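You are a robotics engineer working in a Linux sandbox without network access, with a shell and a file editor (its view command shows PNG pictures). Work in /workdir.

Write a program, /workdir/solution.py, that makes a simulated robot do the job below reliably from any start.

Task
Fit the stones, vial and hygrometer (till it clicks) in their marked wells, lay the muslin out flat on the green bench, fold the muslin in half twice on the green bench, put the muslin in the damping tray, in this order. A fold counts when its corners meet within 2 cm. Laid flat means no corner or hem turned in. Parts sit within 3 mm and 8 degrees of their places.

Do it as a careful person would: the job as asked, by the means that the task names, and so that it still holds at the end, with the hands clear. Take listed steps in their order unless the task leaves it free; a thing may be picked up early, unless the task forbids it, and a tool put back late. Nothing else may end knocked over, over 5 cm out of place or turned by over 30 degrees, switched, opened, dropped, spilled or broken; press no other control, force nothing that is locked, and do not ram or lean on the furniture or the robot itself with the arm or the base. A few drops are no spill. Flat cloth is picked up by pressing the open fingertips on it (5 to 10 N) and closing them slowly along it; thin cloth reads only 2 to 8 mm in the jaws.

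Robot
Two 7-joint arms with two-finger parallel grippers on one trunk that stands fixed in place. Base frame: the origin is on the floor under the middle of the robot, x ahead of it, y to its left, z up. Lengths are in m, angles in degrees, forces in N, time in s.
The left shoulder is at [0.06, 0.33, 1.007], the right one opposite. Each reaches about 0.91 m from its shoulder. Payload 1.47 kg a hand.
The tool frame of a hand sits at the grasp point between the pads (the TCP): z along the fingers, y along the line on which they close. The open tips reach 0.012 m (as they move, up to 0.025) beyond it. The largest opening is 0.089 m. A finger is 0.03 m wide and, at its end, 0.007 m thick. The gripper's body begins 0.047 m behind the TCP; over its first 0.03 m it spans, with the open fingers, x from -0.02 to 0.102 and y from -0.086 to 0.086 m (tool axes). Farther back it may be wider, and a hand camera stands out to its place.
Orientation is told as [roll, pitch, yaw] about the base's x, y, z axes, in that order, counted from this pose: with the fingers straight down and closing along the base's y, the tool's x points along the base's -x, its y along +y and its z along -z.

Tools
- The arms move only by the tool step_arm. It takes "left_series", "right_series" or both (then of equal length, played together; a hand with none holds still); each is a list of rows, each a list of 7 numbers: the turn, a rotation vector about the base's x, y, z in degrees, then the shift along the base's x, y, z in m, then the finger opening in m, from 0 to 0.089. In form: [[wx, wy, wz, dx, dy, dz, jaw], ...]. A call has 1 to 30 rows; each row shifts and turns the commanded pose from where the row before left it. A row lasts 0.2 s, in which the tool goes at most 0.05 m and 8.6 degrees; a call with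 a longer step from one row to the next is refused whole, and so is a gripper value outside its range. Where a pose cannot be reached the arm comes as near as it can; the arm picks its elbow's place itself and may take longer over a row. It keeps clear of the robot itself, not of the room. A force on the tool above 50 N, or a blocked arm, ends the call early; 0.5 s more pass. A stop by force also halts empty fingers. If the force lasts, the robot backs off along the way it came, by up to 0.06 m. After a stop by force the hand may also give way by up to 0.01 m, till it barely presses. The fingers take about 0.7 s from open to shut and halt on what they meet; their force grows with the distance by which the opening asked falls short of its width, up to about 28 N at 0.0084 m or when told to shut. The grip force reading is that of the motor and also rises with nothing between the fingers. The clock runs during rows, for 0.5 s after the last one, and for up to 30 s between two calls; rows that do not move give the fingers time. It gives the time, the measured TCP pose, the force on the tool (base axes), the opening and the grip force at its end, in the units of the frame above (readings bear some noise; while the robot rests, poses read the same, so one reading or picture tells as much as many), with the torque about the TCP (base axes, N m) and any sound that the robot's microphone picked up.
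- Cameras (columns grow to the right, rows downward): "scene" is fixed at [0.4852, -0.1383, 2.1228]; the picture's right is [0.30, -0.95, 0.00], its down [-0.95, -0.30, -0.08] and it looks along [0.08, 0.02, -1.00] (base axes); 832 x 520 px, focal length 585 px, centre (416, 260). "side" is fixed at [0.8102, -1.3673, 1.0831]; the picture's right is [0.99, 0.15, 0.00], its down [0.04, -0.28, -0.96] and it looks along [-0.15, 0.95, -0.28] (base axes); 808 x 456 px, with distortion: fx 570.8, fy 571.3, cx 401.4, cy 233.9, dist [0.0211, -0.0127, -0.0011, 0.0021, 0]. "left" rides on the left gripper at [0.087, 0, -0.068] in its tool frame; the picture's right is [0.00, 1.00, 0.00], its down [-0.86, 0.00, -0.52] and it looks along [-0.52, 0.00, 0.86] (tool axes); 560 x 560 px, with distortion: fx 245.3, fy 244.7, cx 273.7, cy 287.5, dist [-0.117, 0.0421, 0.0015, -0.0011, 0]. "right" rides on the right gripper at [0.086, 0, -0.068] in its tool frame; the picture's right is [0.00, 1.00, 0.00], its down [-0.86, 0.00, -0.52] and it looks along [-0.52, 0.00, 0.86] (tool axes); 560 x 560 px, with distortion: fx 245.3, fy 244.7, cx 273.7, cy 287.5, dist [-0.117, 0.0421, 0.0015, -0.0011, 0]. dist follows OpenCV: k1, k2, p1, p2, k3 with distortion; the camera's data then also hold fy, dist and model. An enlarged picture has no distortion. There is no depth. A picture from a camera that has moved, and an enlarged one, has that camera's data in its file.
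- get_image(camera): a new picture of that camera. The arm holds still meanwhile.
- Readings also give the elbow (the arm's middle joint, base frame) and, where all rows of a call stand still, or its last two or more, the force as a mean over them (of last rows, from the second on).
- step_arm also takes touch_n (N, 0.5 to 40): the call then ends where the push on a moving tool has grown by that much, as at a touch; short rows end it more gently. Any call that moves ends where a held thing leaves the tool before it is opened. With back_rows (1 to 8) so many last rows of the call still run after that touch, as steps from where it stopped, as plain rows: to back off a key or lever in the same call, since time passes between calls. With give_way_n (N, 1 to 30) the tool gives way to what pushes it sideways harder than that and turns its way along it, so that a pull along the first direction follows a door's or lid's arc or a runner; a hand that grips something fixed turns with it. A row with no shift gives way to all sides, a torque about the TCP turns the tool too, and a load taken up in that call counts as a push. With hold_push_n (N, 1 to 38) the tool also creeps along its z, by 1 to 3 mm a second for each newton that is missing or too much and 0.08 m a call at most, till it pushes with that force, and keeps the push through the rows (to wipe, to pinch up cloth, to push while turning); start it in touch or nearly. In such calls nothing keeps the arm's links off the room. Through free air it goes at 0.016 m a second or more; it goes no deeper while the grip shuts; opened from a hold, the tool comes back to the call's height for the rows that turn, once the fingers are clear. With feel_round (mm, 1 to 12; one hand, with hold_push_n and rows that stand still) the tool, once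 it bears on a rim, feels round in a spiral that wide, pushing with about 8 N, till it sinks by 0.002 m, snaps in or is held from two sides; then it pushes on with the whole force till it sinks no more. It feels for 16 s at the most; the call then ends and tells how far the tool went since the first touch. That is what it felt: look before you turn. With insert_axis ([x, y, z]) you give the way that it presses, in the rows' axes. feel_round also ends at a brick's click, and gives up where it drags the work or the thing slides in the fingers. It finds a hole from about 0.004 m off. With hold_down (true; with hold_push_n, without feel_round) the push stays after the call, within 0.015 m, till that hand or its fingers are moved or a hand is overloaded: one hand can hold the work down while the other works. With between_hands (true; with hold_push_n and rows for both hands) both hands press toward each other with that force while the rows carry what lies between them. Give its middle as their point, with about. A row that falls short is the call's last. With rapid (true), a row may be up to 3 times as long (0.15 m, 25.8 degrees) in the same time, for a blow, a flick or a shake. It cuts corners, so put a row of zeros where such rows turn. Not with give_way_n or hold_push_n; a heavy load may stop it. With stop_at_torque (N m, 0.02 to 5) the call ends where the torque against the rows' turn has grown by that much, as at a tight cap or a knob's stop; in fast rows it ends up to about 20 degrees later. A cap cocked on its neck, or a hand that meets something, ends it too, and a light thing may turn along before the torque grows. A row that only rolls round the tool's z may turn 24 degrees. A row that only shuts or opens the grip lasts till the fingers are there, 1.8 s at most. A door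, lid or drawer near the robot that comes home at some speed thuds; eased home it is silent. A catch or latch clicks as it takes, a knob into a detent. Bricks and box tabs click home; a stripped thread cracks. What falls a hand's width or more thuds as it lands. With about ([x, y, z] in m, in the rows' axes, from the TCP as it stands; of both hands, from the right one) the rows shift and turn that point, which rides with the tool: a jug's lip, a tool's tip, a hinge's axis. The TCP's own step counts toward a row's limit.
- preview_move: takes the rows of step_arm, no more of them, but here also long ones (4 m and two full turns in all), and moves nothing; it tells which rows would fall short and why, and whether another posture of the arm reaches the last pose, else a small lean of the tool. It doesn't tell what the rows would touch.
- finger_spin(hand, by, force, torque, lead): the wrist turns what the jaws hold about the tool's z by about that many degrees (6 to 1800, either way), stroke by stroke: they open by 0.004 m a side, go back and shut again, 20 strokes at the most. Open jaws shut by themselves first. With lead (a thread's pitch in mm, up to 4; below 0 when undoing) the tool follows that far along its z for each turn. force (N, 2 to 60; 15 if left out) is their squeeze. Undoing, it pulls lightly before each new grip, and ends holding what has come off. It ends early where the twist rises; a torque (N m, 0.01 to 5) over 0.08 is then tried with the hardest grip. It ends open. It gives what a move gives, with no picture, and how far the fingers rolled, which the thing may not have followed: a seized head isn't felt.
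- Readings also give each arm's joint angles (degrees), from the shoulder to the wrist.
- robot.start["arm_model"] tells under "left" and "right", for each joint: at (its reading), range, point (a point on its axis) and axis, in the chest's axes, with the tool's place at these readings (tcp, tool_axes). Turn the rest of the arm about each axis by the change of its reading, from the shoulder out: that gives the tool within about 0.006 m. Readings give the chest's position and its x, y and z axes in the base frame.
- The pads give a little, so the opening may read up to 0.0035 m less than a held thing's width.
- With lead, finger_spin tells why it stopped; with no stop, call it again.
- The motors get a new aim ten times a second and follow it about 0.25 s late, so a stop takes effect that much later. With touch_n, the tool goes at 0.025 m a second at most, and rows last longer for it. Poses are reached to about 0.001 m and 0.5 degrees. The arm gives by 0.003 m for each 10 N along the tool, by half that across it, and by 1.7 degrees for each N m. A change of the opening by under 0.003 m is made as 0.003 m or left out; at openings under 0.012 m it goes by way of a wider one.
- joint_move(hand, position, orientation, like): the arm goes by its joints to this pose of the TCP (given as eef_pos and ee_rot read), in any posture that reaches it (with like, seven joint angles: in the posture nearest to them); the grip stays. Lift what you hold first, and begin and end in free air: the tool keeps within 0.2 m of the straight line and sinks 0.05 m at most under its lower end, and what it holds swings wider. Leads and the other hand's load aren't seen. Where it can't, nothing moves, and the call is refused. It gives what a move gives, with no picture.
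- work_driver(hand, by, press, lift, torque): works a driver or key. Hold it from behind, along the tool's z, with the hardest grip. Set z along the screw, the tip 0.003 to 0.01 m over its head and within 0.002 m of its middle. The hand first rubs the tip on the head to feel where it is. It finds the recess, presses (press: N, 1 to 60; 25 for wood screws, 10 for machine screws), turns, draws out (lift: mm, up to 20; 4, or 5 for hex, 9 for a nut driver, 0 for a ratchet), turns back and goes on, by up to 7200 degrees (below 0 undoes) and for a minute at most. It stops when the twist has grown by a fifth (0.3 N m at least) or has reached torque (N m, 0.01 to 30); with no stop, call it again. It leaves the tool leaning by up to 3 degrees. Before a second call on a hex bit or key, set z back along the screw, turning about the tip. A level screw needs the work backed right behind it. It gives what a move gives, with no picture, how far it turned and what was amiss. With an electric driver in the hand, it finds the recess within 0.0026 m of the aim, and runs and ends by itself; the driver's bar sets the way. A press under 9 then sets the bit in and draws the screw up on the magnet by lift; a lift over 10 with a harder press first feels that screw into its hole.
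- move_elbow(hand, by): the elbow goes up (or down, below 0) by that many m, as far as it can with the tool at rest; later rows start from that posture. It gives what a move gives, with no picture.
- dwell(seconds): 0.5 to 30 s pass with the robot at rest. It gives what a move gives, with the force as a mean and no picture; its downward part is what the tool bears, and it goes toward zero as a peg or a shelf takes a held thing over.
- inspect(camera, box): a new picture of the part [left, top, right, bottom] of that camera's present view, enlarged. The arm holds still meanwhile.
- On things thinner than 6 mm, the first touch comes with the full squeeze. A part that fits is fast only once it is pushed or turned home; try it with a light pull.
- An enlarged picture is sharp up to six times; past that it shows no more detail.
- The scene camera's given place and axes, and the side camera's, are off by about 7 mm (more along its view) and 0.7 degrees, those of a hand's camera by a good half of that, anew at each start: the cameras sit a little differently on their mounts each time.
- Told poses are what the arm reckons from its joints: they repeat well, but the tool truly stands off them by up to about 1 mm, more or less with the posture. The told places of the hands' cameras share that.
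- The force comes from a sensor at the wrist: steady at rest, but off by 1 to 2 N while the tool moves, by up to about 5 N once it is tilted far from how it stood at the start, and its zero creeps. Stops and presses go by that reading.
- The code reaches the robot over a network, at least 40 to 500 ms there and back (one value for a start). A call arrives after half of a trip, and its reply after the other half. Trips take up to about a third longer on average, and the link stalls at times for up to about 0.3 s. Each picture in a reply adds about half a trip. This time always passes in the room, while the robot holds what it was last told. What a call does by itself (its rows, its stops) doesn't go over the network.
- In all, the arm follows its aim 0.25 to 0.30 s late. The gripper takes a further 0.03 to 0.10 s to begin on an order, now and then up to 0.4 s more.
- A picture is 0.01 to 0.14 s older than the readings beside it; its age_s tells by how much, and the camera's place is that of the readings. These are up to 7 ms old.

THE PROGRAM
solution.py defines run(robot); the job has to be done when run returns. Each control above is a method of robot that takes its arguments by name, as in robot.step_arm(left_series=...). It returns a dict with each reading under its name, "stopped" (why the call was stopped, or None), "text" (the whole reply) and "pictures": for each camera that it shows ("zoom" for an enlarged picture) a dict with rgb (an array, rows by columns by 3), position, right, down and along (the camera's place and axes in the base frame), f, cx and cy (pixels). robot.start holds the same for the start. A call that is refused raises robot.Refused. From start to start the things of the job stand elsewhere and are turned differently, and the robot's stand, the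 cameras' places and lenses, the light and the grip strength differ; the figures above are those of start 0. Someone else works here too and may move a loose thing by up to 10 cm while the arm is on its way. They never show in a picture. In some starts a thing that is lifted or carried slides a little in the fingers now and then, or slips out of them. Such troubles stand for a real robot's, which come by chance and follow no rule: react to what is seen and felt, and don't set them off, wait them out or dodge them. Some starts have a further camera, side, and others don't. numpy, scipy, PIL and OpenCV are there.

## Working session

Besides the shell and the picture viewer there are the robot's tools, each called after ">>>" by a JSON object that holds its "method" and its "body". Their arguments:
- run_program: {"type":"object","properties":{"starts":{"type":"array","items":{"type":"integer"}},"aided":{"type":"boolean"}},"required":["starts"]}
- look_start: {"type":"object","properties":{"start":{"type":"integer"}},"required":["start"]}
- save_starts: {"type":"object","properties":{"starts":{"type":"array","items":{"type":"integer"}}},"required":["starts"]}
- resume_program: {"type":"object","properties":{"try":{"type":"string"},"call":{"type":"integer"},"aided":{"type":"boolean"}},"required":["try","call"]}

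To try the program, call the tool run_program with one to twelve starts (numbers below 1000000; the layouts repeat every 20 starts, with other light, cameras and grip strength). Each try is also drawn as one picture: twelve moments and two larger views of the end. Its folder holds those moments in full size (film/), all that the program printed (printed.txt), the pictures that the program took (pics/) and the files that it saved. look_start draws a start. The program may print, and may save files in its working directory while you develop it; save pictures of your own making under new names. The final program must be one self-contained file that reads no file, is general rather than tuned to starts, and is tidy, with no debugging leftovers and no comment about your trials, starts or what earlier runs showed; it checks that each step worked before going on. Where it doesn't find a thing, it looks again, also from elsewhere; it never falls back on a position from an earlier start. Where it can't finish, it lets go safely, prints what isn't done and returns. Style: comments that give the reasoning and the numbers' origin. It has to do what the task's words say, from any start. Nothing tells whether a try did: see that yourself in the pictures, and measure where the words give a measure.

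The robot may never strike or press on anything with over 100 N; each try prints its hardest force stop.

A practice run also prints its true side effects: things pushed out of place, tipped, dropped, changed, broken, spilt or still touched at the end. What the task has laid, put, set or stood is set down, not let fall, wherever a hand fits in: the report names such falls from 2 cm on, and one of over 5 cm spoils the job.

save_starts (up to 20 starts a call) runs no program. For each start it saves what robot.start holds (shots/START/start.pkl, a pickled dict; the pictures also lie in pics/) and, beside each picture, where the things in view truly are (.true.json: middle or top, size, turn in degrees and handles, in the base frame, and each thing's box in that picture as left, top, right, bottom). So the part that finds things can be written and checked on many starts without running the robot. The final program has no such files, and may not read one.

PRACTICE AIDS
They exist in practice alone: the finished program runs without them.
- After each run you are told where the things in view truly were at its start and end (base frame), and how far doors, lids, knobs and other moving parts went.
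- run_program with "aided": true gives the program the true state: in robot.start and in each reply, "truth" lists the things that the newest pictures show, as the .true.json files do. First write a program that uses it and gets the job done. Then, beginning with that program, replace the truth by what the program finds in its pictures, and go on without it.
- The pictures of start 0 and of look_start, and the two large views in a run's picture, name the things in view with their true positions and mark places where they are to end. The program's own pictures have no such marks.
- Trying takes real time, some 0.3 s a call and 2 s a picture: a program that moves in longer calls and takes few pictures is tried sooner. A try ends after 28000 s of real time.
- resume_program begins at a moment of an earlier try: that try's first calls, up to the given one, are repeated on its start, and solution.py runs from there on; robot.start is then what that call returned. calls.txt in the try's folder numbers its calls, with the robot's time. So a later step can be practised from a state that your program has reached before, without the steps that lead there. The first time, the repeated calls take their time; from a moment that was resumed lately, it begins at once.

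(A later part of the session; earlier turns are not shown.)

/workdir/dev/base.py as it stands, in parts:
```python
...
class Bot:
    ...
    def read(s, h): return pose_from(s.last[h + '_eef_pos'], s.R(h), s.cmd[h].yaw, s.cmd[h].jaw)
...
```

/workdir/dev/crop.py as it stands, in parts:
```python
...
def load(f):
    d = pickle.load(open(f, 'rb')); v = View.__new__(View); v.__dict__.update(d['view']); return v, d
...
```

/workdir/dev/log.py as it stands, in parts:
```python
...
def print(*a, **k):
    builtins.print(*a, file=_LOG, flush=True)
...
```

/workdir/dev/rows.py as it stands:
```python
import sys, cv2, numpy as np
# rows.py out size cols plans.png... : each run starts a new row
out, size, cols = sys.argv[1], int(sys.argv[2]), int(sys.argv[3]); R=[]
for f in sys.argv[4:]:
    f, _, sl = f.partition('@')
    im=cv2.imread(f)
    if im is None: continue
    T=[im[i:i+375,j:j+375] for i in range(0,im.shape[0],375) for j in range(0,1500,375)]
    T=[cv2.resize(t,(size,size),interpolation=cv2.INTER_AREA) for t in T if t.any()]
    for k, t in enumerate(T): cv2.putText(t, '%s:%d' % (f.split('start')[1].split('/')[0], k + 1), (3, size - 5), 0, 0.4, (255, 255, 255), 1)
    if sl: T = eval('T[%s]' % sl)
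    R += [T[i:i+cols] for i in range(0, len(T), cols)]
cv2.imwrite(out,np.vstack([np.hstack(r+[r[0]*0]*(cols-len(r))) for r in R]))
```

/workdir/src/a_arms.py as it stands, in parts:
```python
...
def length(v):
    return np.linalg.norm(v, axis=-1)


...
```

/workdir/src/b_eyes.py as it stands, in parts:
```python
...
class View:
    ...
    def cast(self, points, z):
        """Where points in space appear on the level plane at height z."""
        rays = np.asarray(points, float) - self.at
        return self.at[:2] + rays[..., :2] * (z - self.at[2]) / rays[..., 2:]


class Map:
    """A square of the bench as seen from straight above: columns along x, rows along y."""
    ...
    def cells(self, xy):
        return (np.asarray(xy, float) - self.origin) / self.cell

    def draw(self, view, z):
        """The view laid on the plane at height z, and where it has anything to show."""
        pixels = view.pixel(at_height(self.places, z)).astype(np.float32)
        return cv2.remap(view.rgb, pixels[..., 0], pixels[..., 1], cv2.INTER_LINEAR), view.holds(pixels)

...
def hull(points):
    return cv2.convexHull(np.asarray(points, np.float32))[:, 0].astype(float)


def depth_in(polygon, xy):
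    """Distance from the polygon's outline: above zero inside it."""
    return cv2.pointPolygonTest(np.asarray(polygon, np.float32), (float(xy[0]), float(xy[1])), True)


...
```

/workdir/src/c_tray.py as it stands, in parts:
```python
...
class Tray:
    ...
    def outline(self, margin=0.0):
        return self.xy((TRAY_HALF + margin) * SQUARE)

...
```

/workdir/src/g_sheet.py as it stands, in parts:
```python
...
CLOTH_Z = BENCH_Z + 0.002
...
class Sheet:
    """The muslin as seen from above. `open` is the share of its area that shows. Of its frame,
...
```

View /workdir/v/m.png

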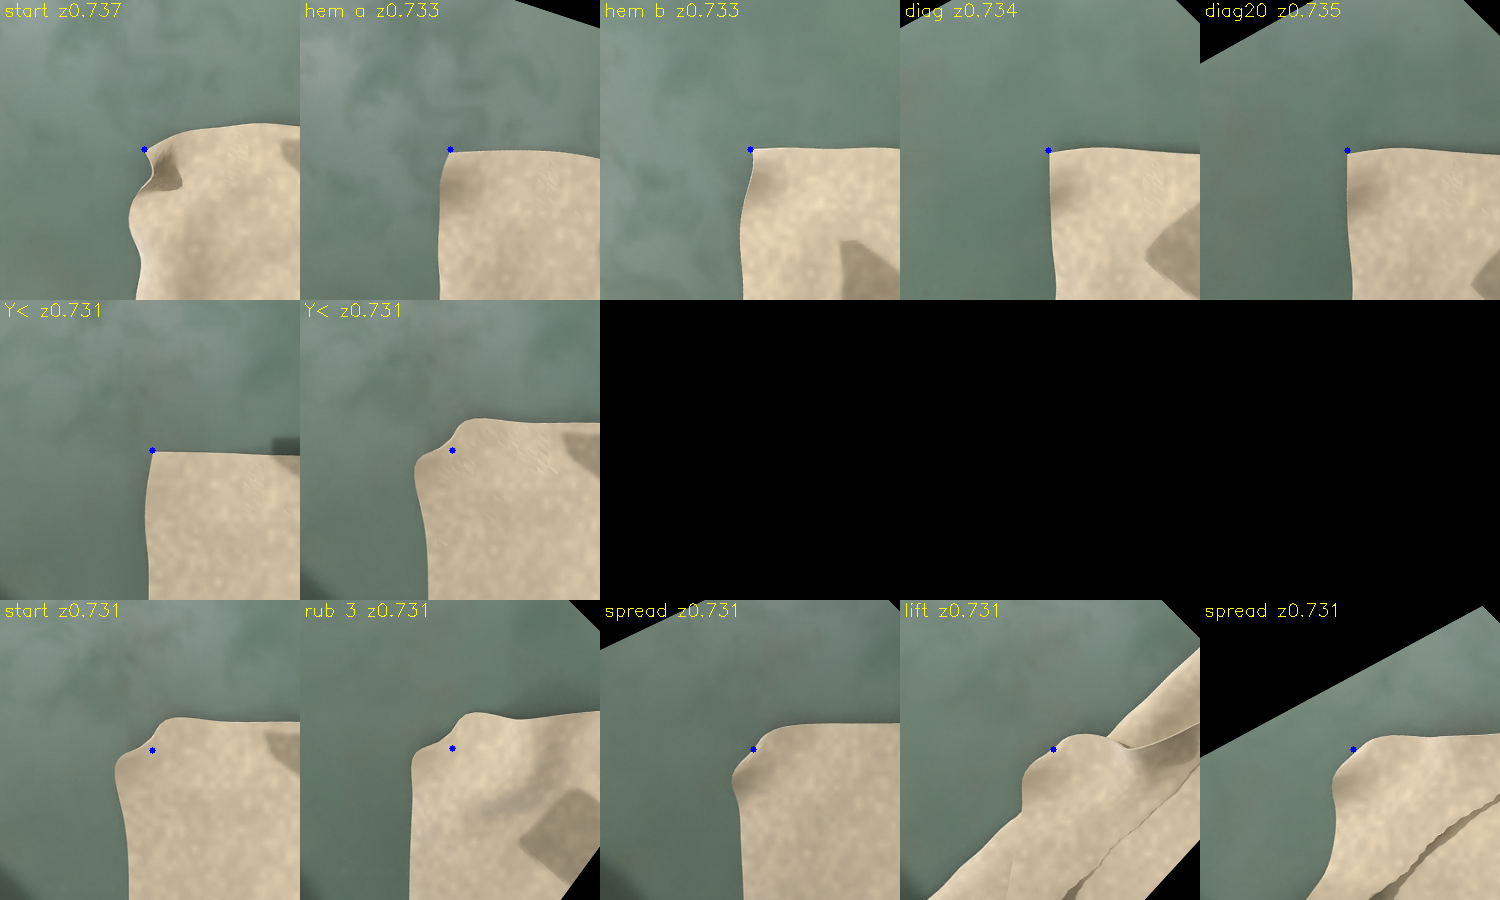

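```bash
cd /workdir; cat dev/crop.py; cat dev/t16.py; cat dev/source.py; python dev/source.py 2>&1 | tail -40
```

```text
import sys, pickle, numpy as np, cv2
exec(open('src/a_arms.py').read()); exec(open('src/b_eyes.py').read()); exec(open('src/c_tray.py').read()); exec(open('src/g_sheet.py').read())
def load(f):
    d = pickle.load(open(f, 'rb')); v = View.__new__(View); v.__dict__.update(d['view']); return v, d
if __name__ == '__main__':
    R = []
    for run, k, looks in (('017_start7', None, (2, 3, 4, 5, 8)), ('017_start3', None, (4, 5, 6, 7, 8)), ('017_start0', None, (3, 5, 6, 7, 8)), ('017_start1', None, (3, 4, 5, 7, 8))):
        row = []
        v, d = load(f'runs/{run}/look{looks[-1]}.pkl'); C = np.array(d['truth']['own_corners']); k = C[:, 2].argmax()
        if run[-1] in '01': k = np.argmax(C[:, 1] - C[:, 0])
        for i in looks:
            v, d = load(f'runs/{run}/look{i}.pkl'); p = np.array(d['truth']['own_corners'][k])
            plan = Map(p[:2], 0.06, 0.0004); im = plan.draw(v, p[2])[0]
            cv2.circle(im, (150, 150), 3, (0, 0, 255), -1); im = np.ascontiguousarray(im[::-1])
            cv2.putText(im, '%s %d z%.3f' % (run[-1], i, p[2]), (4, 16), 0, 0.6, (255, 255, 0), 1); row.append(im)
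        R.append(np.hstack(row))
    cv2.imwrite('v/c.png', np.vstack(R)[..., ::-1])
exec(open('dev/crop.py').read().split("if __name__")[0])
import glob
R=[]
for f in ['runs/028_start300/look3.pkl','runs/029_start300/look3.pkl','runs/030_start300/look2.pkl']:
    v,d=load(f); plan=Map(d['outline'].mean(0),0.17,0.001)
    warm,yellow,shown=plan.tints(v,BAY_Z+0.004,1.5,shade=1.3)
    im=plan.draw(v,BAY_Z+0.004)[0]
    g=lambda a,lo,hi: cv2.applyColorMap(np.clip((a-lo)/(hi-lo)*255,0,255).astype(np.uint8),cv2.COLORMAP_JET)
    R.append(np.hstack([im[...,::-1],g(warm,0,0.4),g(yellow,-0.2,0.2)])[::-1])
    print(v.white, warm[170,170], yellow[170,170], warm[70,170], yellow[70,170])
cv2.imwrite('v/m.png',np.vstack(R))
import sys,glob,pickle,re
exec(open('dev/crop.py').read().split("if __name__")[0])
for run in sorted(sum((glob.glob(a) for a in sys.argv[1:]),[])):
    hist=[[] for _ in range(4)]; n=0; P=None
    for l in open(run+'/log.txt'):
        if l.startswith('LOOK'):
            n=int(l.split()[1]); v,d=load(f'{run}/look{n}.pkl')
            if 'own_corners' not in d['truth']: break
            C=np.array(d['truth']['own_corners']); P=np.array([v.cast(p,CLOTH_Z) for p in C])[:,:2]; s=Sheet(d['outline'])
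            if s.open>0.88:
                out=[]
                for k in range(4):
                    j=length(s.frame-P[k]).argmin()
                    out.append('%2d%s[%s]'%(1e3*length(s.frame[j]-P[k]),'^' if C[k,2]>0.737 else ' ',' '.join(hist[k])))
                print(run[5:].replace('_start',':'),n,'  '.join(out)); break
        m=re.match(r'   widths (\[.*?\]) (\[\[.*?\]\])',l)
        if m and P is not None:
            for w,p in zip(eval(m.group(1)),eval(m.group(2))):
                for k in range(4):
                    dd=length(C[k,:2]-p)
                    if dd<0.075: hist[k].append('%d:%d'%(n,dd*1e3))
```

```bash
cd /workdir; cat > dev/tucks.py <<'E'
exec(open('dev/crop.py').read().split("if __name__")[0])
# tucks.py run:look:corner(nr,fr,fl,nl) ...
T=[]
for a in sys.argv[1:]:
    run,looks,c=a.split(':')
    for i in looks.split(','):
        v,d=load(f'runs/{run.replace("/","_start")}/look{i}.pkl'); s=Sheet(d['outline'])
        w=np.array([1 if c[0]=='f' else -1, 1 if c[1]=='l' else -1]); p=s.frame[np.argmax(s.frame@w)]
        plan=Map(p-0.03*w,0.06,0.0005); im=plan.draw(v,CLOTH_Z)[0]
        im=np.clip((im.astype(float)-40)*1.35,0,255).astype(np.uint8)
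        C=np.array(d['truth'].get('own_corners',[[0,0,0]])); q=C[np.argmin(length(C[:,:2]-p))]
        cv2.circle(im,tuple(map(int,plan.cells(v.cast(q,CLOTH_Z)))),3,(0,0,255),-1); cv2.circle(im,tuple(map(int,plan.cells(p))),2,(255,0,0),-1)
        im=np.ascontiguousarray(im[::-1]); cv2.putText(im,'%s:%s %s z%.0f'%(run[4:],i,d['tag'],(q[2]-0.73)*1e3),(4,16),0,0.55,(255,255,0),1); T.append(im)
T+=[T[0]*0]*(-len(T)%8)
cv2.imwrite('v/m.png',np.vstack([np.hstack(T[i:i+8]) for i in range(0,len(T),8)])[...,::-1])
E
python dev/tucks.py 022/308:9,10,11,12,13,14,15:fl 022/300:4:fl 022/310:5,6,7,8,9,11,12,13:nr 022/306:6,7,8,9,11,12,13,14:nl 022/311:5,6,7,8,9,10:fl 022/301:15,16:fr 022/303:7,8,9,10:fr 022/302:5,6:fl 022/310:5,6:fl; python dev/source.py 'runs/022*'
```

```text
022:300 4  6 []   4 [3:26]   8 [1:59 2:33 3:32]  15 [1:43 2:16]
022:301 15  6 [3:55 4:43 6:44 8:72]  22 [3:28 5:50 6:43 8:20 11:30 12:38 14:29]   7 [1:73 3:45 5:27 8:28 9:29 13:29 14:31]  62 [1:37 4:41 5:30 6:36 7:13 10:27 11:43 12:47 13:49]
022:302 5  1 []   4 [4:30]   4 [1:60 4:31]  26^[1:3 2:20 3:9]
022:303 8  8 [2:64 4:44 5:24 6:30]  24 [2:30 3:31 7:14]  25 [1:53 5:57 7:9]  11^[1:31 2:43 3:43 4:39 5:41 6:41]
022:304 6  6^[2:58 5:58]   3 [1:66 3:58 4:30 5:35]   9 [3:43 5:32]  23 [3:28 4:17]
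022:305 11  1 [1:33 3:56 7:30 8:13]   2^[2:30 3:4 5:52 6:15 9:43 10:26]   8 [3:40 8:29 9:32 10:31]   2 [3:28 5:30 6:38 10:68]
022:306 7  2 [2:48 4:64 6:32]   8 [2:27 3:28 4:44 6:29]  51 [1:29 3:32 5:31]  55 [1:23 2:9 5:9]
022:307 7 23 [1:44 3:58]  20 [1:69 2:30 3:65 4:60 5:61]   9 [4:29 5:32 6:32]   6^[4:72 6:23]
022:308 9  7 [3:70 4:48 5:71 7:35 8:32]   6 [1:58 3:37 4:32]   5 [3:36 4:31]  11 [3:56 4:34 5:38 6:28 8:27]
022:309 5  2 [2:63 3:27 4:30]   1 [4:30]   7 [1:34 2:21 3:37]   9 [1:43]
022:310 5  3 [2:33 4:34]  19 [2:29 3:32 4:29]   3 []  13 [1:35 2:46 3:38]
022:311 5  7 [3:74]  56 [2:60 3:72]  40 [1:51 3:28 4:30]  16 [1:28 2:32 4:27]
```

View /workdir/v/m.png

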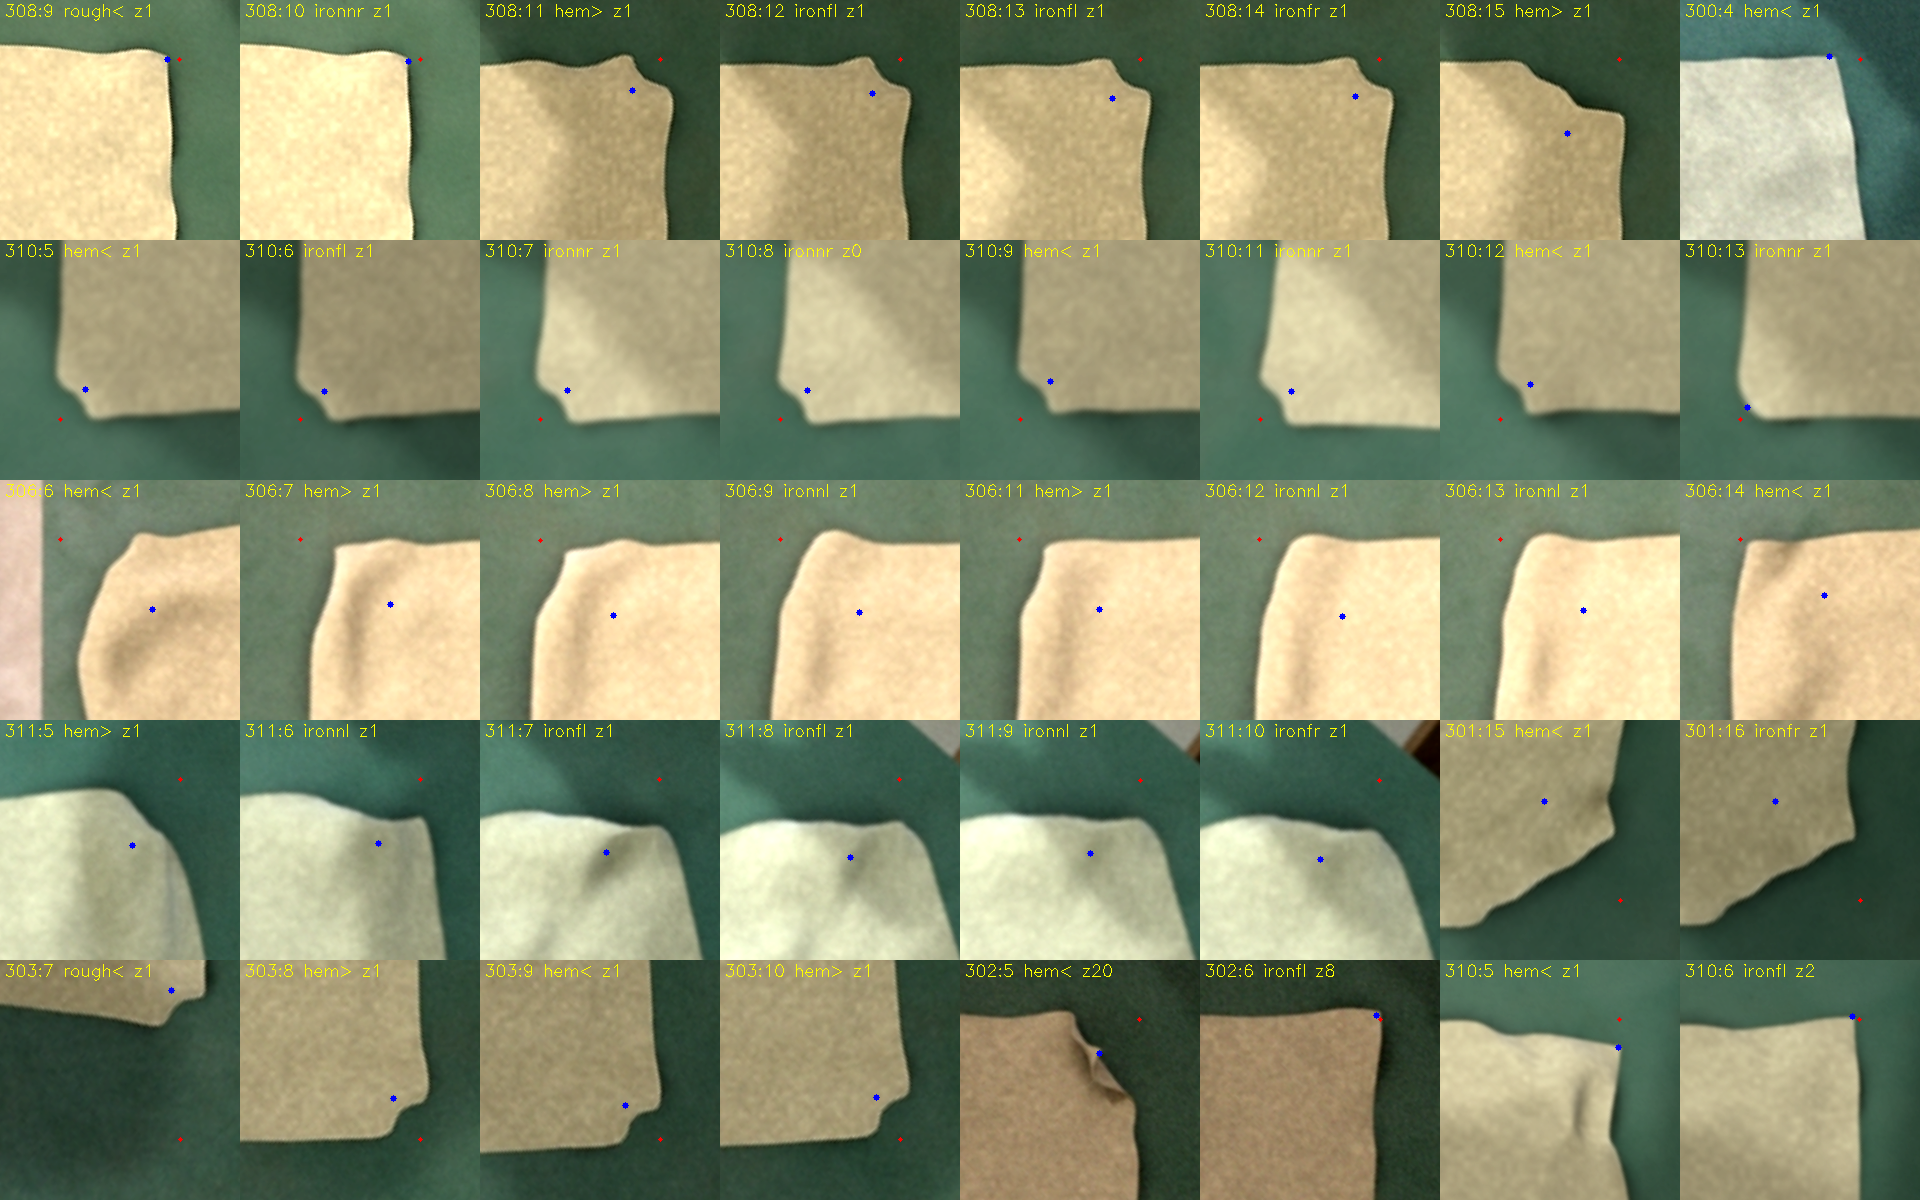

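```bash
cd /workdir; ls -d runs/02[3-7]*; for r in runs/02[3-7]*306; do echo $r; grep -E "LOOK|TRUE" $r/log.txt | cut -c1-170; done; python dev/rows.py v/m.png 300 6 runs/02[3-7]*306/plans.png
```

```text
runs/023_start306
runs/024_start300
runs/025_start306
runs/026_start300
runs/027_start306
runs/023_start306
LOOK 1  t503 a0.92 0.92 size [338, 311, 335, 332] gaps [3, 7, 0, 13] dent 3 true [283, 298, 322, 328, 400, 465]
LOOK 2  t537 a0.32 0.31 size [108, 137, 299, 317] gaps [16, 25, 12, 17] dent 28 true [33, 62, 269, 294, 295, 324]
runs/025_start306
LOOK 1  t503 a0.92 0.92 size [337, 311, 332, 334] gaps [3, 7, 0, 13] dent 2 true [283, 298, 322, 328, 400, 465]
TRUE hang [[472, 271, 1086], [461, 8, 1080], [475, -29, 822], [453, 272, 811]] sides [263, 261, 302, 276] top 1.119 [0.002, 0.002]
TRUE vert [[473, 272, 1087], [461, 13, 1078], [446, -40, 825], [442, 272, 808]] sides [259, 259, 312, 281] top 1.121 [0.002, 0.002]
TRUE hor1 [[473, 271, 1087], [462, 14, 1078], [440, -34, 826], [416, 268, 807]] sides [257, 257, 304, 286] top 1.12 [0.002, 0.002]
TRUE hor2 [[474, 271, 1088], [461, 14, 1079], [424, -37, 828], [411, 268, 809]] sides [257, 259, 306, 286] top 1.122 [0.002, 0.002]
LOOK 2 hem> t575 a0.92 0.91 size [338, 316, 334, 329] gaps [7, 8, 0, 18] dent 3 true [286, 297, 318, 323, 396, 465]
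runs/027_start306
LOOK 1  t504 a0.92 0.92 size [337, 311, 332, 334] gaps [3, 7, 0, 13] dent 2 true [283, 298, 322, 328, 400, 465]
LOOK 2 flip< t540 a0.73 0.71 size [231, 295, 347, 304] gaps [0, 7, 19, 6] dent 14 true [180, 258, 313, 320, 365, 400]
TRUE flipped [[460, 305, 732], [473, -8, 738], [648, -48, 744], [715, 265, 731]] sides [313, 180, 320, 258] top 0.763 [0.0888, 0.0888]
LOOK 3 wipe far t555 a0.72 0.71 size [230, 294, 351, 301] gaps [0, 10, 19, 5] dent 17 true [179, 258, 313, 318, 364, 399]
TRUE wiped [[460, 305, 732], [473, -8, 737], [648, -47, 744], [715, 264, 731]] sides [313, 179, 318, 258] top 0.762 [0.0888, 0.0888]
LOOK 4 ironfl t571 a0.72 0.71 size [230, 294, 347, 304] gaps [0, 8, 16, 7] dent 15 true [180, 260, 313, 323, 368, 400]
TRUE ironed [[460, 305, 732], [473, -8, 737], [648, -48, 744], [717, 267, 731]] sides [313, 180, 323, 260] top 0.762 [0.0888, 0.0888]
LOOK 5 ironfl t588 a0.72 0.71 size [229, 293, 339, 316] gaps [2, 2, 15, 7] dent 9 true [180, 259, 314, 322, 368, 400]
TRUE ironed [[462, 306, 732], [473, -8, 737], [648, -48, 744], [718, 266, 731]] sides [314, 180, 322, 259] top 0.762 [0.0888, 0.0888]
LOOK 6 ironfl t604 a0.73 0.71 size [229, 294, 337, 318] gaps [3, 1, 15, 7] dent 10 true [180, 260, 314, 321, 368, 400]
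TRUE ironed [[462, 306, 732], [473, -8, 737], [648, -48, 744], [719, 265, 731]] sides [314, 180, 321, 260] top 0.762 [0.0888, 0.0888]
LOOK 7 ironfl t620 a0.73 0.71 size [229, 293, 338, 317] gaps [2, 2, 15, 8] dent 10 true [180, 260, 314, 320, 367, 400]
TRUE ironed [[462, 306, 732], [473, -8, 737], [648, -48, 744], [719, 264, 731]] sides [314, 180, 320, 260] top 0.762 [0.0888, 0.0888]
```

View /workdir/v/m.png

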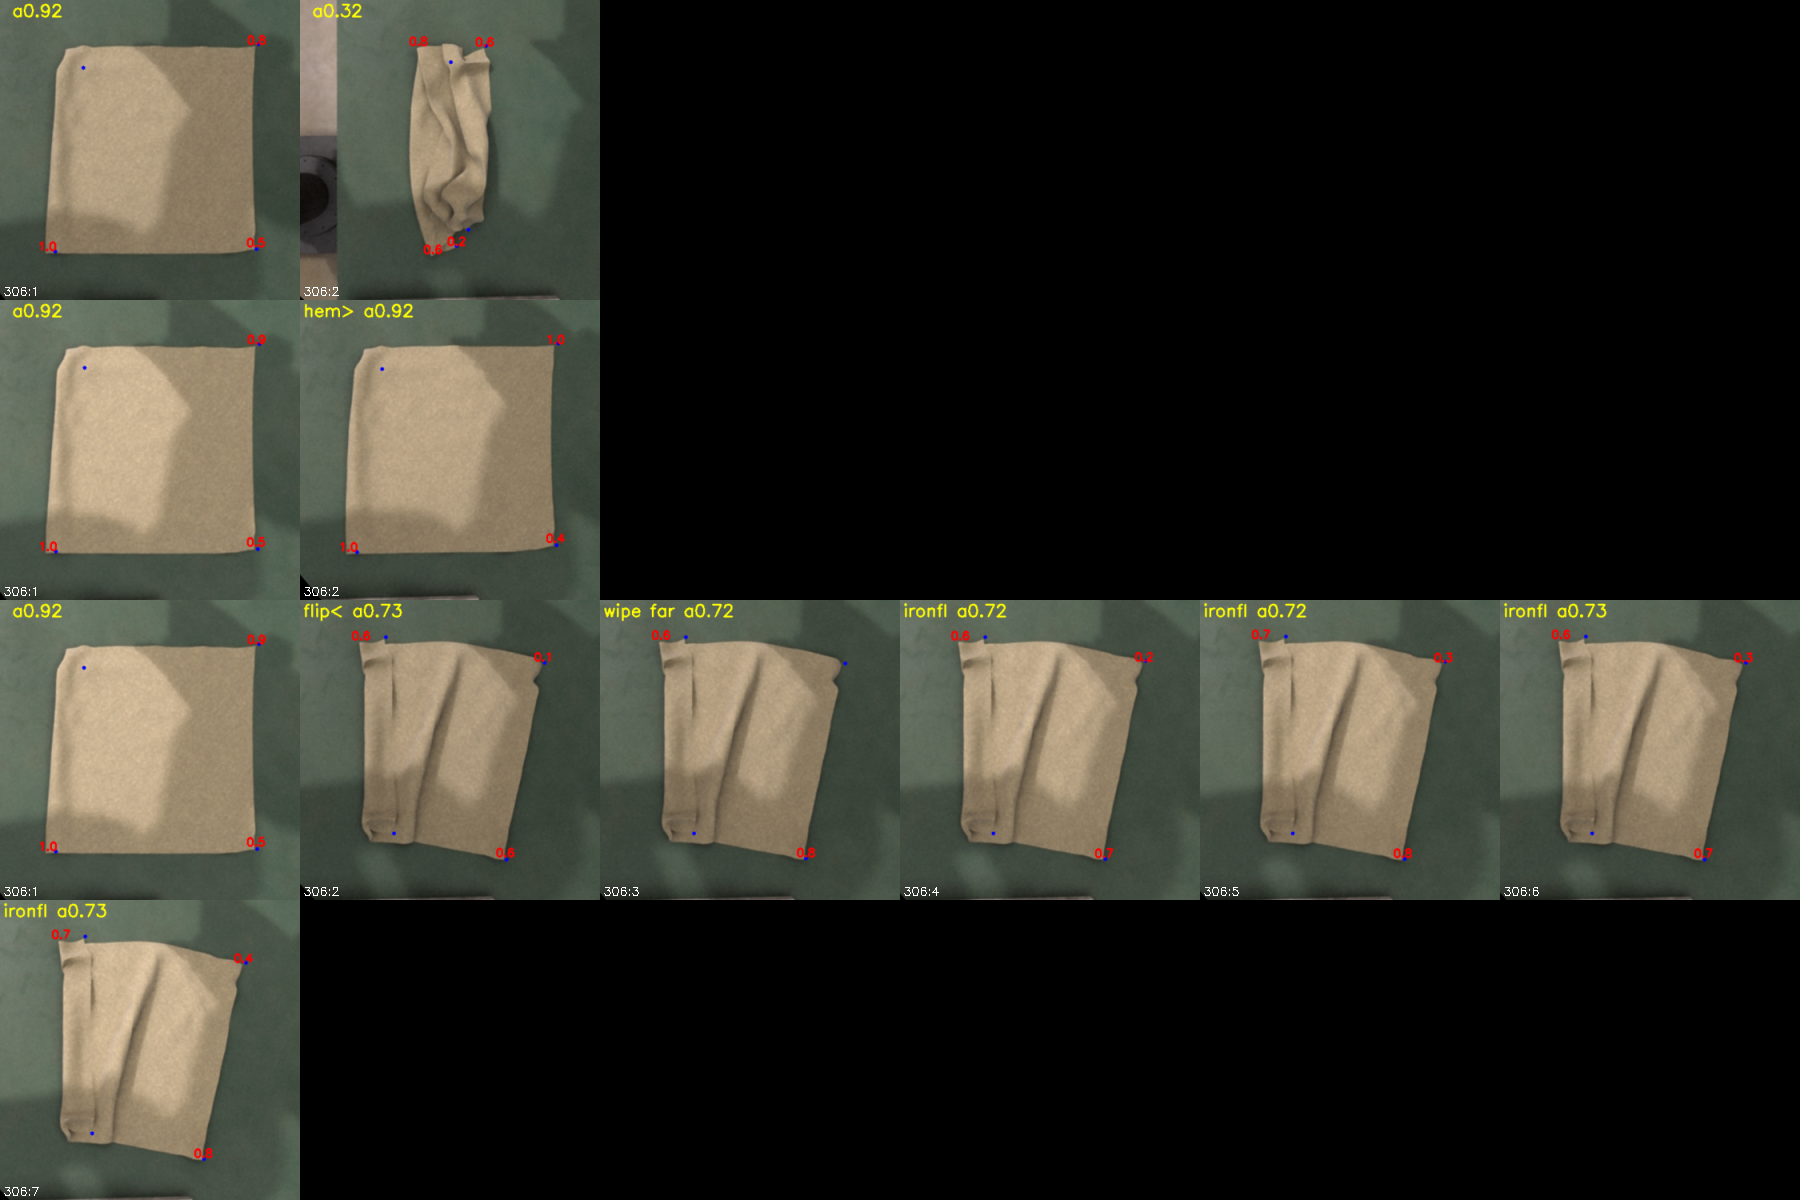

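```bash
cd /workdir; for f in runs/022*/log.txt; do d=$(dirname $f); grep -E "STOP.*short|REFUSED|lag " $f | while read l; do t=$(echo $l | awk '{print $2}'); echo "$d $l"; grep -E "^$(printf %.1f $t 2>/dev/null) " $d/joints.txt | cut -c1-200; done; done 2>&1 | cut -c1-220 | head -70
```

```text
runs/022_start301 STOP 282.4 the arm fell short
282.4 [0.5  0.2  1.13] y232 l[0. 0.] [3, -3, 13, 94, 1, 89, 68]  |  [ 0.5  -0.01  1.13] y176 l[0. 0.] [18, 16, 23, 72, -6, 93, 44]
runs/022_start305 STOP 377.4 the arm fell short
377.4 [0.74 0.23 0.78] y133 l[ 3. -2.] [-1, 57, 16, 65, -14, 58, -32]  |  [ 0.74 -0.07  0.79] y124 l[ 14. -21.] [22, 71, 18, 40, -45, 73, 99]
runs/022_start306 STOP 356.3 the arm fell short
356.3 [0.72 0.23 0.79] y290 l[ 1. -0.] [8, 51, 2, 73, -1, 57, 119]  |  [0.73 0.   0.79] y224 l[11. 10.] [13, 61, 21, 62, -18, 46, -11]
runs/022_start306 STOP 469.6 the arm fell short
469.6 [0.77 0.25 0.79] y181 l[5. 0.] [6, 60, 3, 58, -4, 57, 10]  |  [0.78 0.01 0.79] y181 l[25.  0.] [27, 66, 1, 53, -18, 40, 38]
runs/022_start306 STOP 542.1 the arm fell short
542.1 [0.76 0.26 0.78] y180 l[0. 0.] [5, 60, 0, 56, 0, 64, 6]  |  [0.76 0.03 0.79] y180 l[25. -0.] [29, 65, 2, 55, -22, 40, 43]
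runs/022_start308 STOP 31.3 the arm fell short
31.3 [0.51 0.33 1.2 ] y180 l[12.  0.] [-9, -12, 8, 95, 2, 85, -1]  |  [ 0.18 -0.37  0.86] y199 l[11.  4.] [32, -115, -57, 181, -59, 103, 13]
runs/022_start308 STOP 725.7 the arm fell short
725.7 [0.5  0.2  1.13] y179 l[0. 0.] [8, -3, 8, 94, 0, 89, 15]  |  [ 0.5  -0.02  1.13] y179 l[0. 0.] [24, 14, 14, 74, -4, 93, 39]
```

```bash
cd /workdir; grep -B4 -A2 "STOP.*short" runs/022_start{301,306,308}/log.txt | cut -c1-200; grep -B3 -A2 "^725.7" runs/022_start308/joints.txt;  grep -B4 -A2 "^469.6" runs/022_start306/joints.txt; grep -B2 -A2 "^31.3" runs/022_start308/joints.txt; tail -5 runs/022_start308/calls.txt
```

```text
runs/022_start301/log.txt-LOOK 4 rough> t264 a0.39 0.38 size [177, 235, 147, 410] gaps [2, 13, 65, 20] dent 41 true [126, 145, 199, 250, 287, 338]
runs/022_start301/log.txt-   shift left [-2.  0.] 0.94
runs/022_start301/log.txt-   shift right [0. 0.] 0.93
runs/022_start301/log.txt-   widths [0.002, 0.002] [[0.634, 0.194], [0.721, -0.056]] [247, 191]
runs/022_start301/log.txt:   STOP 282.4 the arm fell short
runs/022_start301/log.txt-   LOST the arm fell short [0.002, 0.002]
runs/022_start301/log.txt-LOOK 5  t296 a0.36 0.34 size [154, 132, 288, 308] gaps [27, 20, 38, 25] dent 34 true [43, 56, 258, 276, 294, 306]
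--
runs/022_start306/log.txt-   span 0.266 [0.002, 0.0024]
runs/022_start306/log.txt-LOOK 4 rough> t341 a0.45 0.44 size [197, 272, 520, 152] gaps [3, 1, 0, 107] dent 38 true [145, 186, 203, 237, 347, 439]
runs/022_start306/log.txt-   shift left [-4. -1.] 0.98
runs/022_start306/log.txt-   shift right [-5. -2.] 0.93
runs/022_start306/log.txt:   STOP 356.3 the arm fell short
runs/022_start306/log.txt-   widths [0.002, 0.0024] [[0.739, 0.233], [0.745, -0.01]] [289, 225]
runs/022_start306/log.txt-   span 0.253 [0.002, 0.0024]
--
runs/022_start306/log.txt-   span 0.234 [0.002, 0.002]
runs/022_start306/log.txt-LOOK 7 hem> t456 a0.91 0.88 size [317, 321, 334, 337] gaps [9, 5, 0, 17] dent 8 true [269, 280, 286, 331, 409, 417]
runs/022_start306/log.txt-   shift left [-3.  2.] 0.99
runs/022_start306/log.txt-   shift right [-1.  2.] 0.99
runs/022_start306/log.txt:   STOP 469.6 the arm fell short
runs/022_start306/log.txt-   widths [0.0016, 0.002] [[0.772, 0.264], [0.779, -0.011]] [181, 181]
runs/022_start306/log.txt-   span 0.236 [0.002, 0.002]
--
runs/022_start306/log.txt-   shift left [-3. -1.] 0.97
runs/022_start306/log.txt-LOOK 10 ironnl t528 a0.92 0.89 size [329, 310, 336, 336] gaps [2, 8, 0, 10] dent 3 true [274, 300, 317, 328, 397, 461]
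runs/022_start306/log.txt-   shift left [-4.  2.] 0.99
runs/022_start306/log.txt-   shift right [-2.  2.] 0.99
runs/022_start306/log.txt:   STOP 542.1 the arm fell short
runs/022_start306/log.txt-   widths [0.002, 0.002] [[0.757, 0.284], [0.763, 0.012]] [181, 181]
runs/022_start306/log.txt-   span 0.235 [0.002, 0.002]
--
runs/022_start308/log.txt-   fit 270 1.0 0.1
runs/022_start308/log.txt-   spot 1.14
runs/022_start308/log.txt-   fit 270 0.99 0.14
runs/022_start308/log.txt-   TEXT ['right hand out of reach, approached as far as the arm can: row 4 (row 4: joint 2, 4 at its end (1 is at the shoulder); short by 0.018 m and 0.0 degrees)']
runs/022_start308/log.txt:   STOP 31.3 the arm fell short
runs/022_start308/log.txt-   spot 1.11
runs/022_start308/log.txt-   fit 250 1.0 0.12
--
runs/022_start308/log.txt-LOOK 15 hem> t706 a0.97 0.95 size [310, 342, 349, 356] gaps [13, 5, 26, 10] dent 15 true [307, 315, 322, 324, 412, 481]
runs/022_start308/log.txt-   shift left [0. 0.] 0.96
runs/022_start308/log.txt-   shift right [-1.  0.] 0.98
runs/022_start308/log.txt-   widths [0.0025, 0.002] [[0.741, 0.213], [0.748, -0.059]] [180, 180]
runs/022_start308/log.txt:   STOP 725.7 the arm fell short
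runs/022_start308/log.txt-   LOST the arm fell short [0.0025, 0.002]
runs/022_start308/log.txt-LOOK 16  t741 a0.35 0.34 size [144, 155, 301, 288] gaps [17, 27, 15, 21] dent 26 true [30, 42, 245, 270, 280, 305]
717.8 [0.74 0.22 0.76] y180 l[-0.  0.] [7, 60, 5, 59, -6, 61, 12]  |  [ 0.74 -0.06  0.75] y180 l[12. -0.] [19, 61, 7, 61, -15, 47, 31]
720.8 [0.74 0.2  0.76] y180 l[-0.  0.] [8, 62, 5, 57, -6, 62, 14]  |  [ 0.74 -0.04  0.76] y180 l[12. -1.] [21, 64, 7, 55, -15, 50, 32]
722.4 [0.74 0.2  0.78] y180 l[0. 0.] [9, 60, 5, 57, -6, 64, 14]  |  [ 0.75 -0.04  0.79] y180 l[13. -1.] [21, 62, 7, 56, -15, 52, 32]
725.7 [0.5  0.2  1.13] y179 l[0. 0.] [8, -3, 8, 94, 0, 89, 15]  |  [ 0.5  -0.02  1.13] y179 l[0. 0.] [24, 14, 14, 74, -4, 93, 39]
729.5 [0.5  0.2  0.78] y179 l[0. 0.] [9, 16, 7, 131, -4, 32, 18]  |  [ 0.5  -0.02  0.78] y179 l[0. 0.] [25, 28, 11, 112, -8, 40, 42]
731.5 [0.5  0.23 0.78] y179 l[0. 0.] [6, 15, 7, 133, -3, 32, 15]  |  [ 0.5  -0.04  0.78] y179 l[0. 0.] [22, 26, 11, 115, -8, 39, 40]
462.0 [0.77 0.26 0.77] y181 l[5. 0.] [4, 60, 3, 59, -4, 56, 8]  |  [ 0.77 -0.01  0.77] y181 l[25.  0.] [26, 63, 0, 60, -19, 35, 38]
463.7 [0.77 0.26 0.75] y181 l[5. 0.] [4, 61, 3, 59, -4, 55, 8]  |  [ 0.77 -0.01  0.77] y181 l[25.  0.] [26, 63, 0, 61, -19, 35, 38]
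465.4 [0.77 0.27 0.76] y181 l[5. 0.] [4, 61, 3, 59, -4, 55, 8]  |  [ 0.77 -0.01  0.75] y181 l[25.  0.] [26, 64, 0, 60, -19, 35, 38]
468.2 [0.77 0.24 0.76] y181 l[5. 0.] [6, 62, 3, 57, -4, 56, 10]  |  [0.77 0.01 0.76] y181 l[25.  0.] [27, 69, 0, 51, -18, 38, 38]
469.6 [0.77 0.25 0.79] y181 l[5. 0.] [6, 60, 3, 58, -4, 57, 10]  |  [0.78 0.01 0.79] y181 l[25.  0.] [27, 66, 1, 53, -18, 40, 38]
473.4 [0.5  0.25 1.13] y180 l[0. 0.] [5, -5, 5, 95, 0, 89, 10]  |  [0.5  0.03 1.13] y181 l[0. 0.] [32, 23, 10, 61, -4, 97, 41]
474.9 [0.5  0.35 1.13] y180 l[0. 0.] [4, -5, 4, 96, 0, 89, 9]  |  [ 0.5  -0.07  1.13] y181 l[0. 0.] [31, 21, 10, 63, -4, 96, 40]
22.8 [0.51 0.33 1.2 ] y180 l[12.  0.] [-9, -12, 8, 95, 2, 85, -1]  |  [ 0.31 -0.28  0.86] y109 l[  4. -11.] [20, -35, 0, 167, -16, 50, 101]
28.0 [0.51 0.33 1.2 ] y180 l[12.  0.] [-9, -12, 8, 95, 2, 85, -1]  |  [ 0.34 -0.32  0.86] y199 l[11.  4.] [30, -48, -38, 172, -35, 42, 5]
31.3 [0.51 0.33 1.2 ] y180 l[12.  0.] [-9, -12, 8, 95, 2, 85, -1]  |  [ 0.18 -0.37  0.86] y199 l[11.  4.] [32, -115, -57, 181, -59, 103, 13]
34.5 [0.51 0.33 1.2 ] y180 l[12.  0.] [-9, -12, 8, 95, 2, 85, -1]  |  [ 0.28 -0.41  0.96] y199 l[11.  4.] [41, -92, -43, 159, -47, 96, 7]
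37.4 [0.51 0.33 1.2 ] y180 l[12.  0.] [-9, -12, 8, 95, 2, 85, -1]  |  [ 0.31 -0.46  0.8 ] y199 l[0. 0.] [48, -81, -81, 159, -78, 85, 8]
390 758.0 s step_arm
391 762.7 s step_arm
392 764.0 s step_arm
393 766.5 s step_arm
394 768.0 s step_arm
```

```bash
cd /workdir; grep -n -B4 -A3 "fell short" runs/022_start306/solution.py | cut -c1-200; grep -h "TEXT" runs/02[2-9]*/log.txt runs/03*/log.txt | cut -c1-200 | sort | uniq -c | sort -rn | head -20; grep -h "lag" runs/02[2-9]*/log.txt runs/03*/log.txt | head
```

```text
188-            stopped = self.reply['stopped']
189-            open('joints.txt', 'a').write('%.1f %s\n' % (self.reply['time'], '  |  '.join('%s y%.0f l%s %s' % (self.cmd[h].p.round(2), self.cmd[h].yaw, self.cmd[h].lean.round(), np.round(self.repl
190-            push = options.get('hold_push_n', 0)
191-            if not stopped and not push and any(length(self.pose(h).p - self.cmd[h].p) > 0.008 for h in paths):
192:                stopped = 'the arm fell short'
193-            if stopped or push:
194-                for hand in paths:
195-                    # A pushing tool has crept along its axis, and gives by 0.3 mm a newton.
     12    TEXT ['heard: snap']
      1    TEXT ['right hand out of reach, approached as far as the arm can: row 4 (row 4: joint 2, 4 at its end (1 is at the shoulder); short by 0.018 m and 0.0 degrees)']
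      1    TEXT ['right hand out of reach, approached as far as the arm can: row 1 (row 1: the arm is stretched; short by 0.048 m and 0.0 degrees)']
   lag 517.5 [[-0.002, -0.002, -0.005], [-0.004, -0.0, -0.007]]
   lag 520.6 [[-0.003, -0.002, -0.006], [-0.004, 0.002, -0.008]]
   lag 554.0 [[0.14, -0.003, 0.02], [0.094, 0.001, 0.012]]
   lag 517.9 [[-0.003, -0.002, -0.006], [-0.004, 0.003, -0.006]]
   lag 520.6 [[-0.003, -0.002, -0.006], [-0.004, 0.003, -0.007]]
```

```bash
cd /workdir; cat > dev/t18.py <<'E'
exec(open('dev/crop.py').read().split("if __name__")[0])
import glob
R=[]
for run in sorted(glob.glob('runs/022*')+glob.glob('runs/020*')):
    for n in range(1,30):
        try: v,d=load(f'{run}/look{n}.pkl')
        except Exception: break
        tag=d.get('tag','')
        if 'own_corners' not in d['truth'] or not (tag.startswith(('rough','hem','one'))): continue
        s=Sheet(d['outline'])
        if s.open>0.8: continue
        C=np.array(d['truth']['own_corners']); P=np.array([v.cast(p,CLOTH_Z) for p in C])[:,:2]
        ahead=np.array([1,0]) if '>' in tag else np.array([-1,0]) if '<' in tag else None
        if ahead is None:
            o=s.outline-s.outline.mean(0); ahead=np.linalg.svd(o,full_matrices=False)[2][0]; ahead*=np.sign(ahead[0])
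        a=s.outline@ahead
        for c in s.corners:
            R.append((tag=='one',c.score,c.p@ahead-a.min(),a.max()-c.p@ahead,c.angle,length(P-c.p).min(),a.max()-a.min(),depth_in(hull(s.outline),c.p)))
R=np.array(R,float); print(len(R))
one,sc,back,front,ang,dist,ext,dep=R.T; true=dist<0.035
def show(name,m): print('%-34s n %3d true %.2f  close(<12) %.2f'%(name,m.sum(),true[m].mean() if m.any() else 0,(dist[m]<0.012).mean() if m.any() else 0))
for nm,g in (('one',one>0),('two',one==0)):
  for where,m in (('trailing',back<0.02),('middle',(back>=0.02)&(front>0.08)),('leading',(front<=0.08)&(back>=0.02))):
    for lo,hi in ((0,0.05),(0.05,0.25),(0.25,0.5),(0.5,0.75),(0.75,1.1)):
        show(f'{nm} {where} {lo}-{hi}',g&m&(sc>=lo)&(sc<hi))
for lo,hi in ((0,.15),(.15,.2),(.2,.25),(.25,.5)): show(f'two trailing lowscore ext {lo}',(one==0)&(back<0.02)&(sc<0.5)&(ext>=lo)&(ext<hi))
for lo,hi in ((0,70),(70,110),(110,130),(130,180)): show(f'two trailing lowscore ang {lo}',(one==0)&(back<0.02)&(sc<0.5)&(ang>=lo)&(ang<hi))
E
python dev/t18.py
```

```text
1064
one trailing 0-0.05                n  28 true 0.75  close(<12) 0.29
one trailing 0.05-0.25             n  35 true 0.89  close(<12) 0.83
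one trailing 0.25-0.5              n  15 true 0.53  close(<12) 0.47
one trailing 0.5-0.75              n  11 true 0.45  close(<12) 0.45
one trailing 0.75-1.1              n  14 true 0.71  close(<12) 0.71
one middle 0-0.05                  n 103 true 0.47  close(<12) 0.36
one middle 0.05-0.25               n  62 true 0.82  close(<12) 0.03
one middle 0.25-0.5                n  45 true 0.36  close(<12) 0.07
one middle 0.5-0.75                n  18 true 0.44  close(<12) 0.28
one middle 0.75-1.1                n  10 true 0.80  close(<12) 0.70
one leading 0-0.05                 n 101 true 0.47  close(<12) 0.09
one leading 0.05-0.25              n  44 true 0.64  close(<12) 0.59
one leading 0.25-0.5               n  23 true 0.39  close(<12) 0.35
one leading 0.5-0.75               n   6 true 0.50  close(<12) 0.33
one leading 0.75-1.1               n  34 true 0.09  close(<12) 0.09
two trailing 0-0.05                n  21 true 0.48  close(<12) 0.38
two trailing 0.05-0.25             n   9 true 0.67  close(<12) 0.44
two trailing 0.25-0.5              n   6 true 0.83  close(<12) 0.50
two trailing 0.5-0.75              n  13 true 0.77  close(<12) 0.77
two trailing 0.75-1.1              n  34 true 0.97  close(<12) 0.91
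two middle 0-0.05                  n  97 true 0.20  close(<12) 0.06
two middle 0.05-0.25               n  11 true 0.55  close(<12) 0.36
two middle 0.25-0.5                n   8 true 0.50  close(<12) 0.38
two middle 0.5-0.75                n  10 true 0.90  close(<12) 0.80
two middle 0.75-1.1                n  16 true 0.81  close(<12) 0.81
two leading 0-0.05                 n 181 true 0.28  close(<12) 0.12
two leading 0.05-0.25              n  38 true 0.26  close(<12) 0.16
two leading 0.25-0.5               n  37 true 0.43  close(<12) 0.38
two leading 0.5-0.75               n  20 true 0.75  close(<12) 0.65
two leading 0.75-1.1               n  14 true 0.79  close(<12) 0.79
two trailing lowscore ext 0        n   1 true 0.00  close(<12) 0.00
two trailing lowscore ext 0.15     n  13 true 0.46  close(<12) 0.31
two trailing lowscore ext 0.2      n  10 true 0.40  close(<12) 0.40
two trailing lowscore ext 0.25     n  12 true 0.92  close(<12) 0.58
two trailing lowscore ang 0        n   5 true 1.00  close(<12) 1.00
two trailing lowscore ang 70       n  11 true 0.73  close(<12) 0.55
two trailing lowscore ang 110      n  10 true 0.50  close(<12) 0.30
two trailing lowscore ang 130      n  10 true 0.30  close(<12) 0.10
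```

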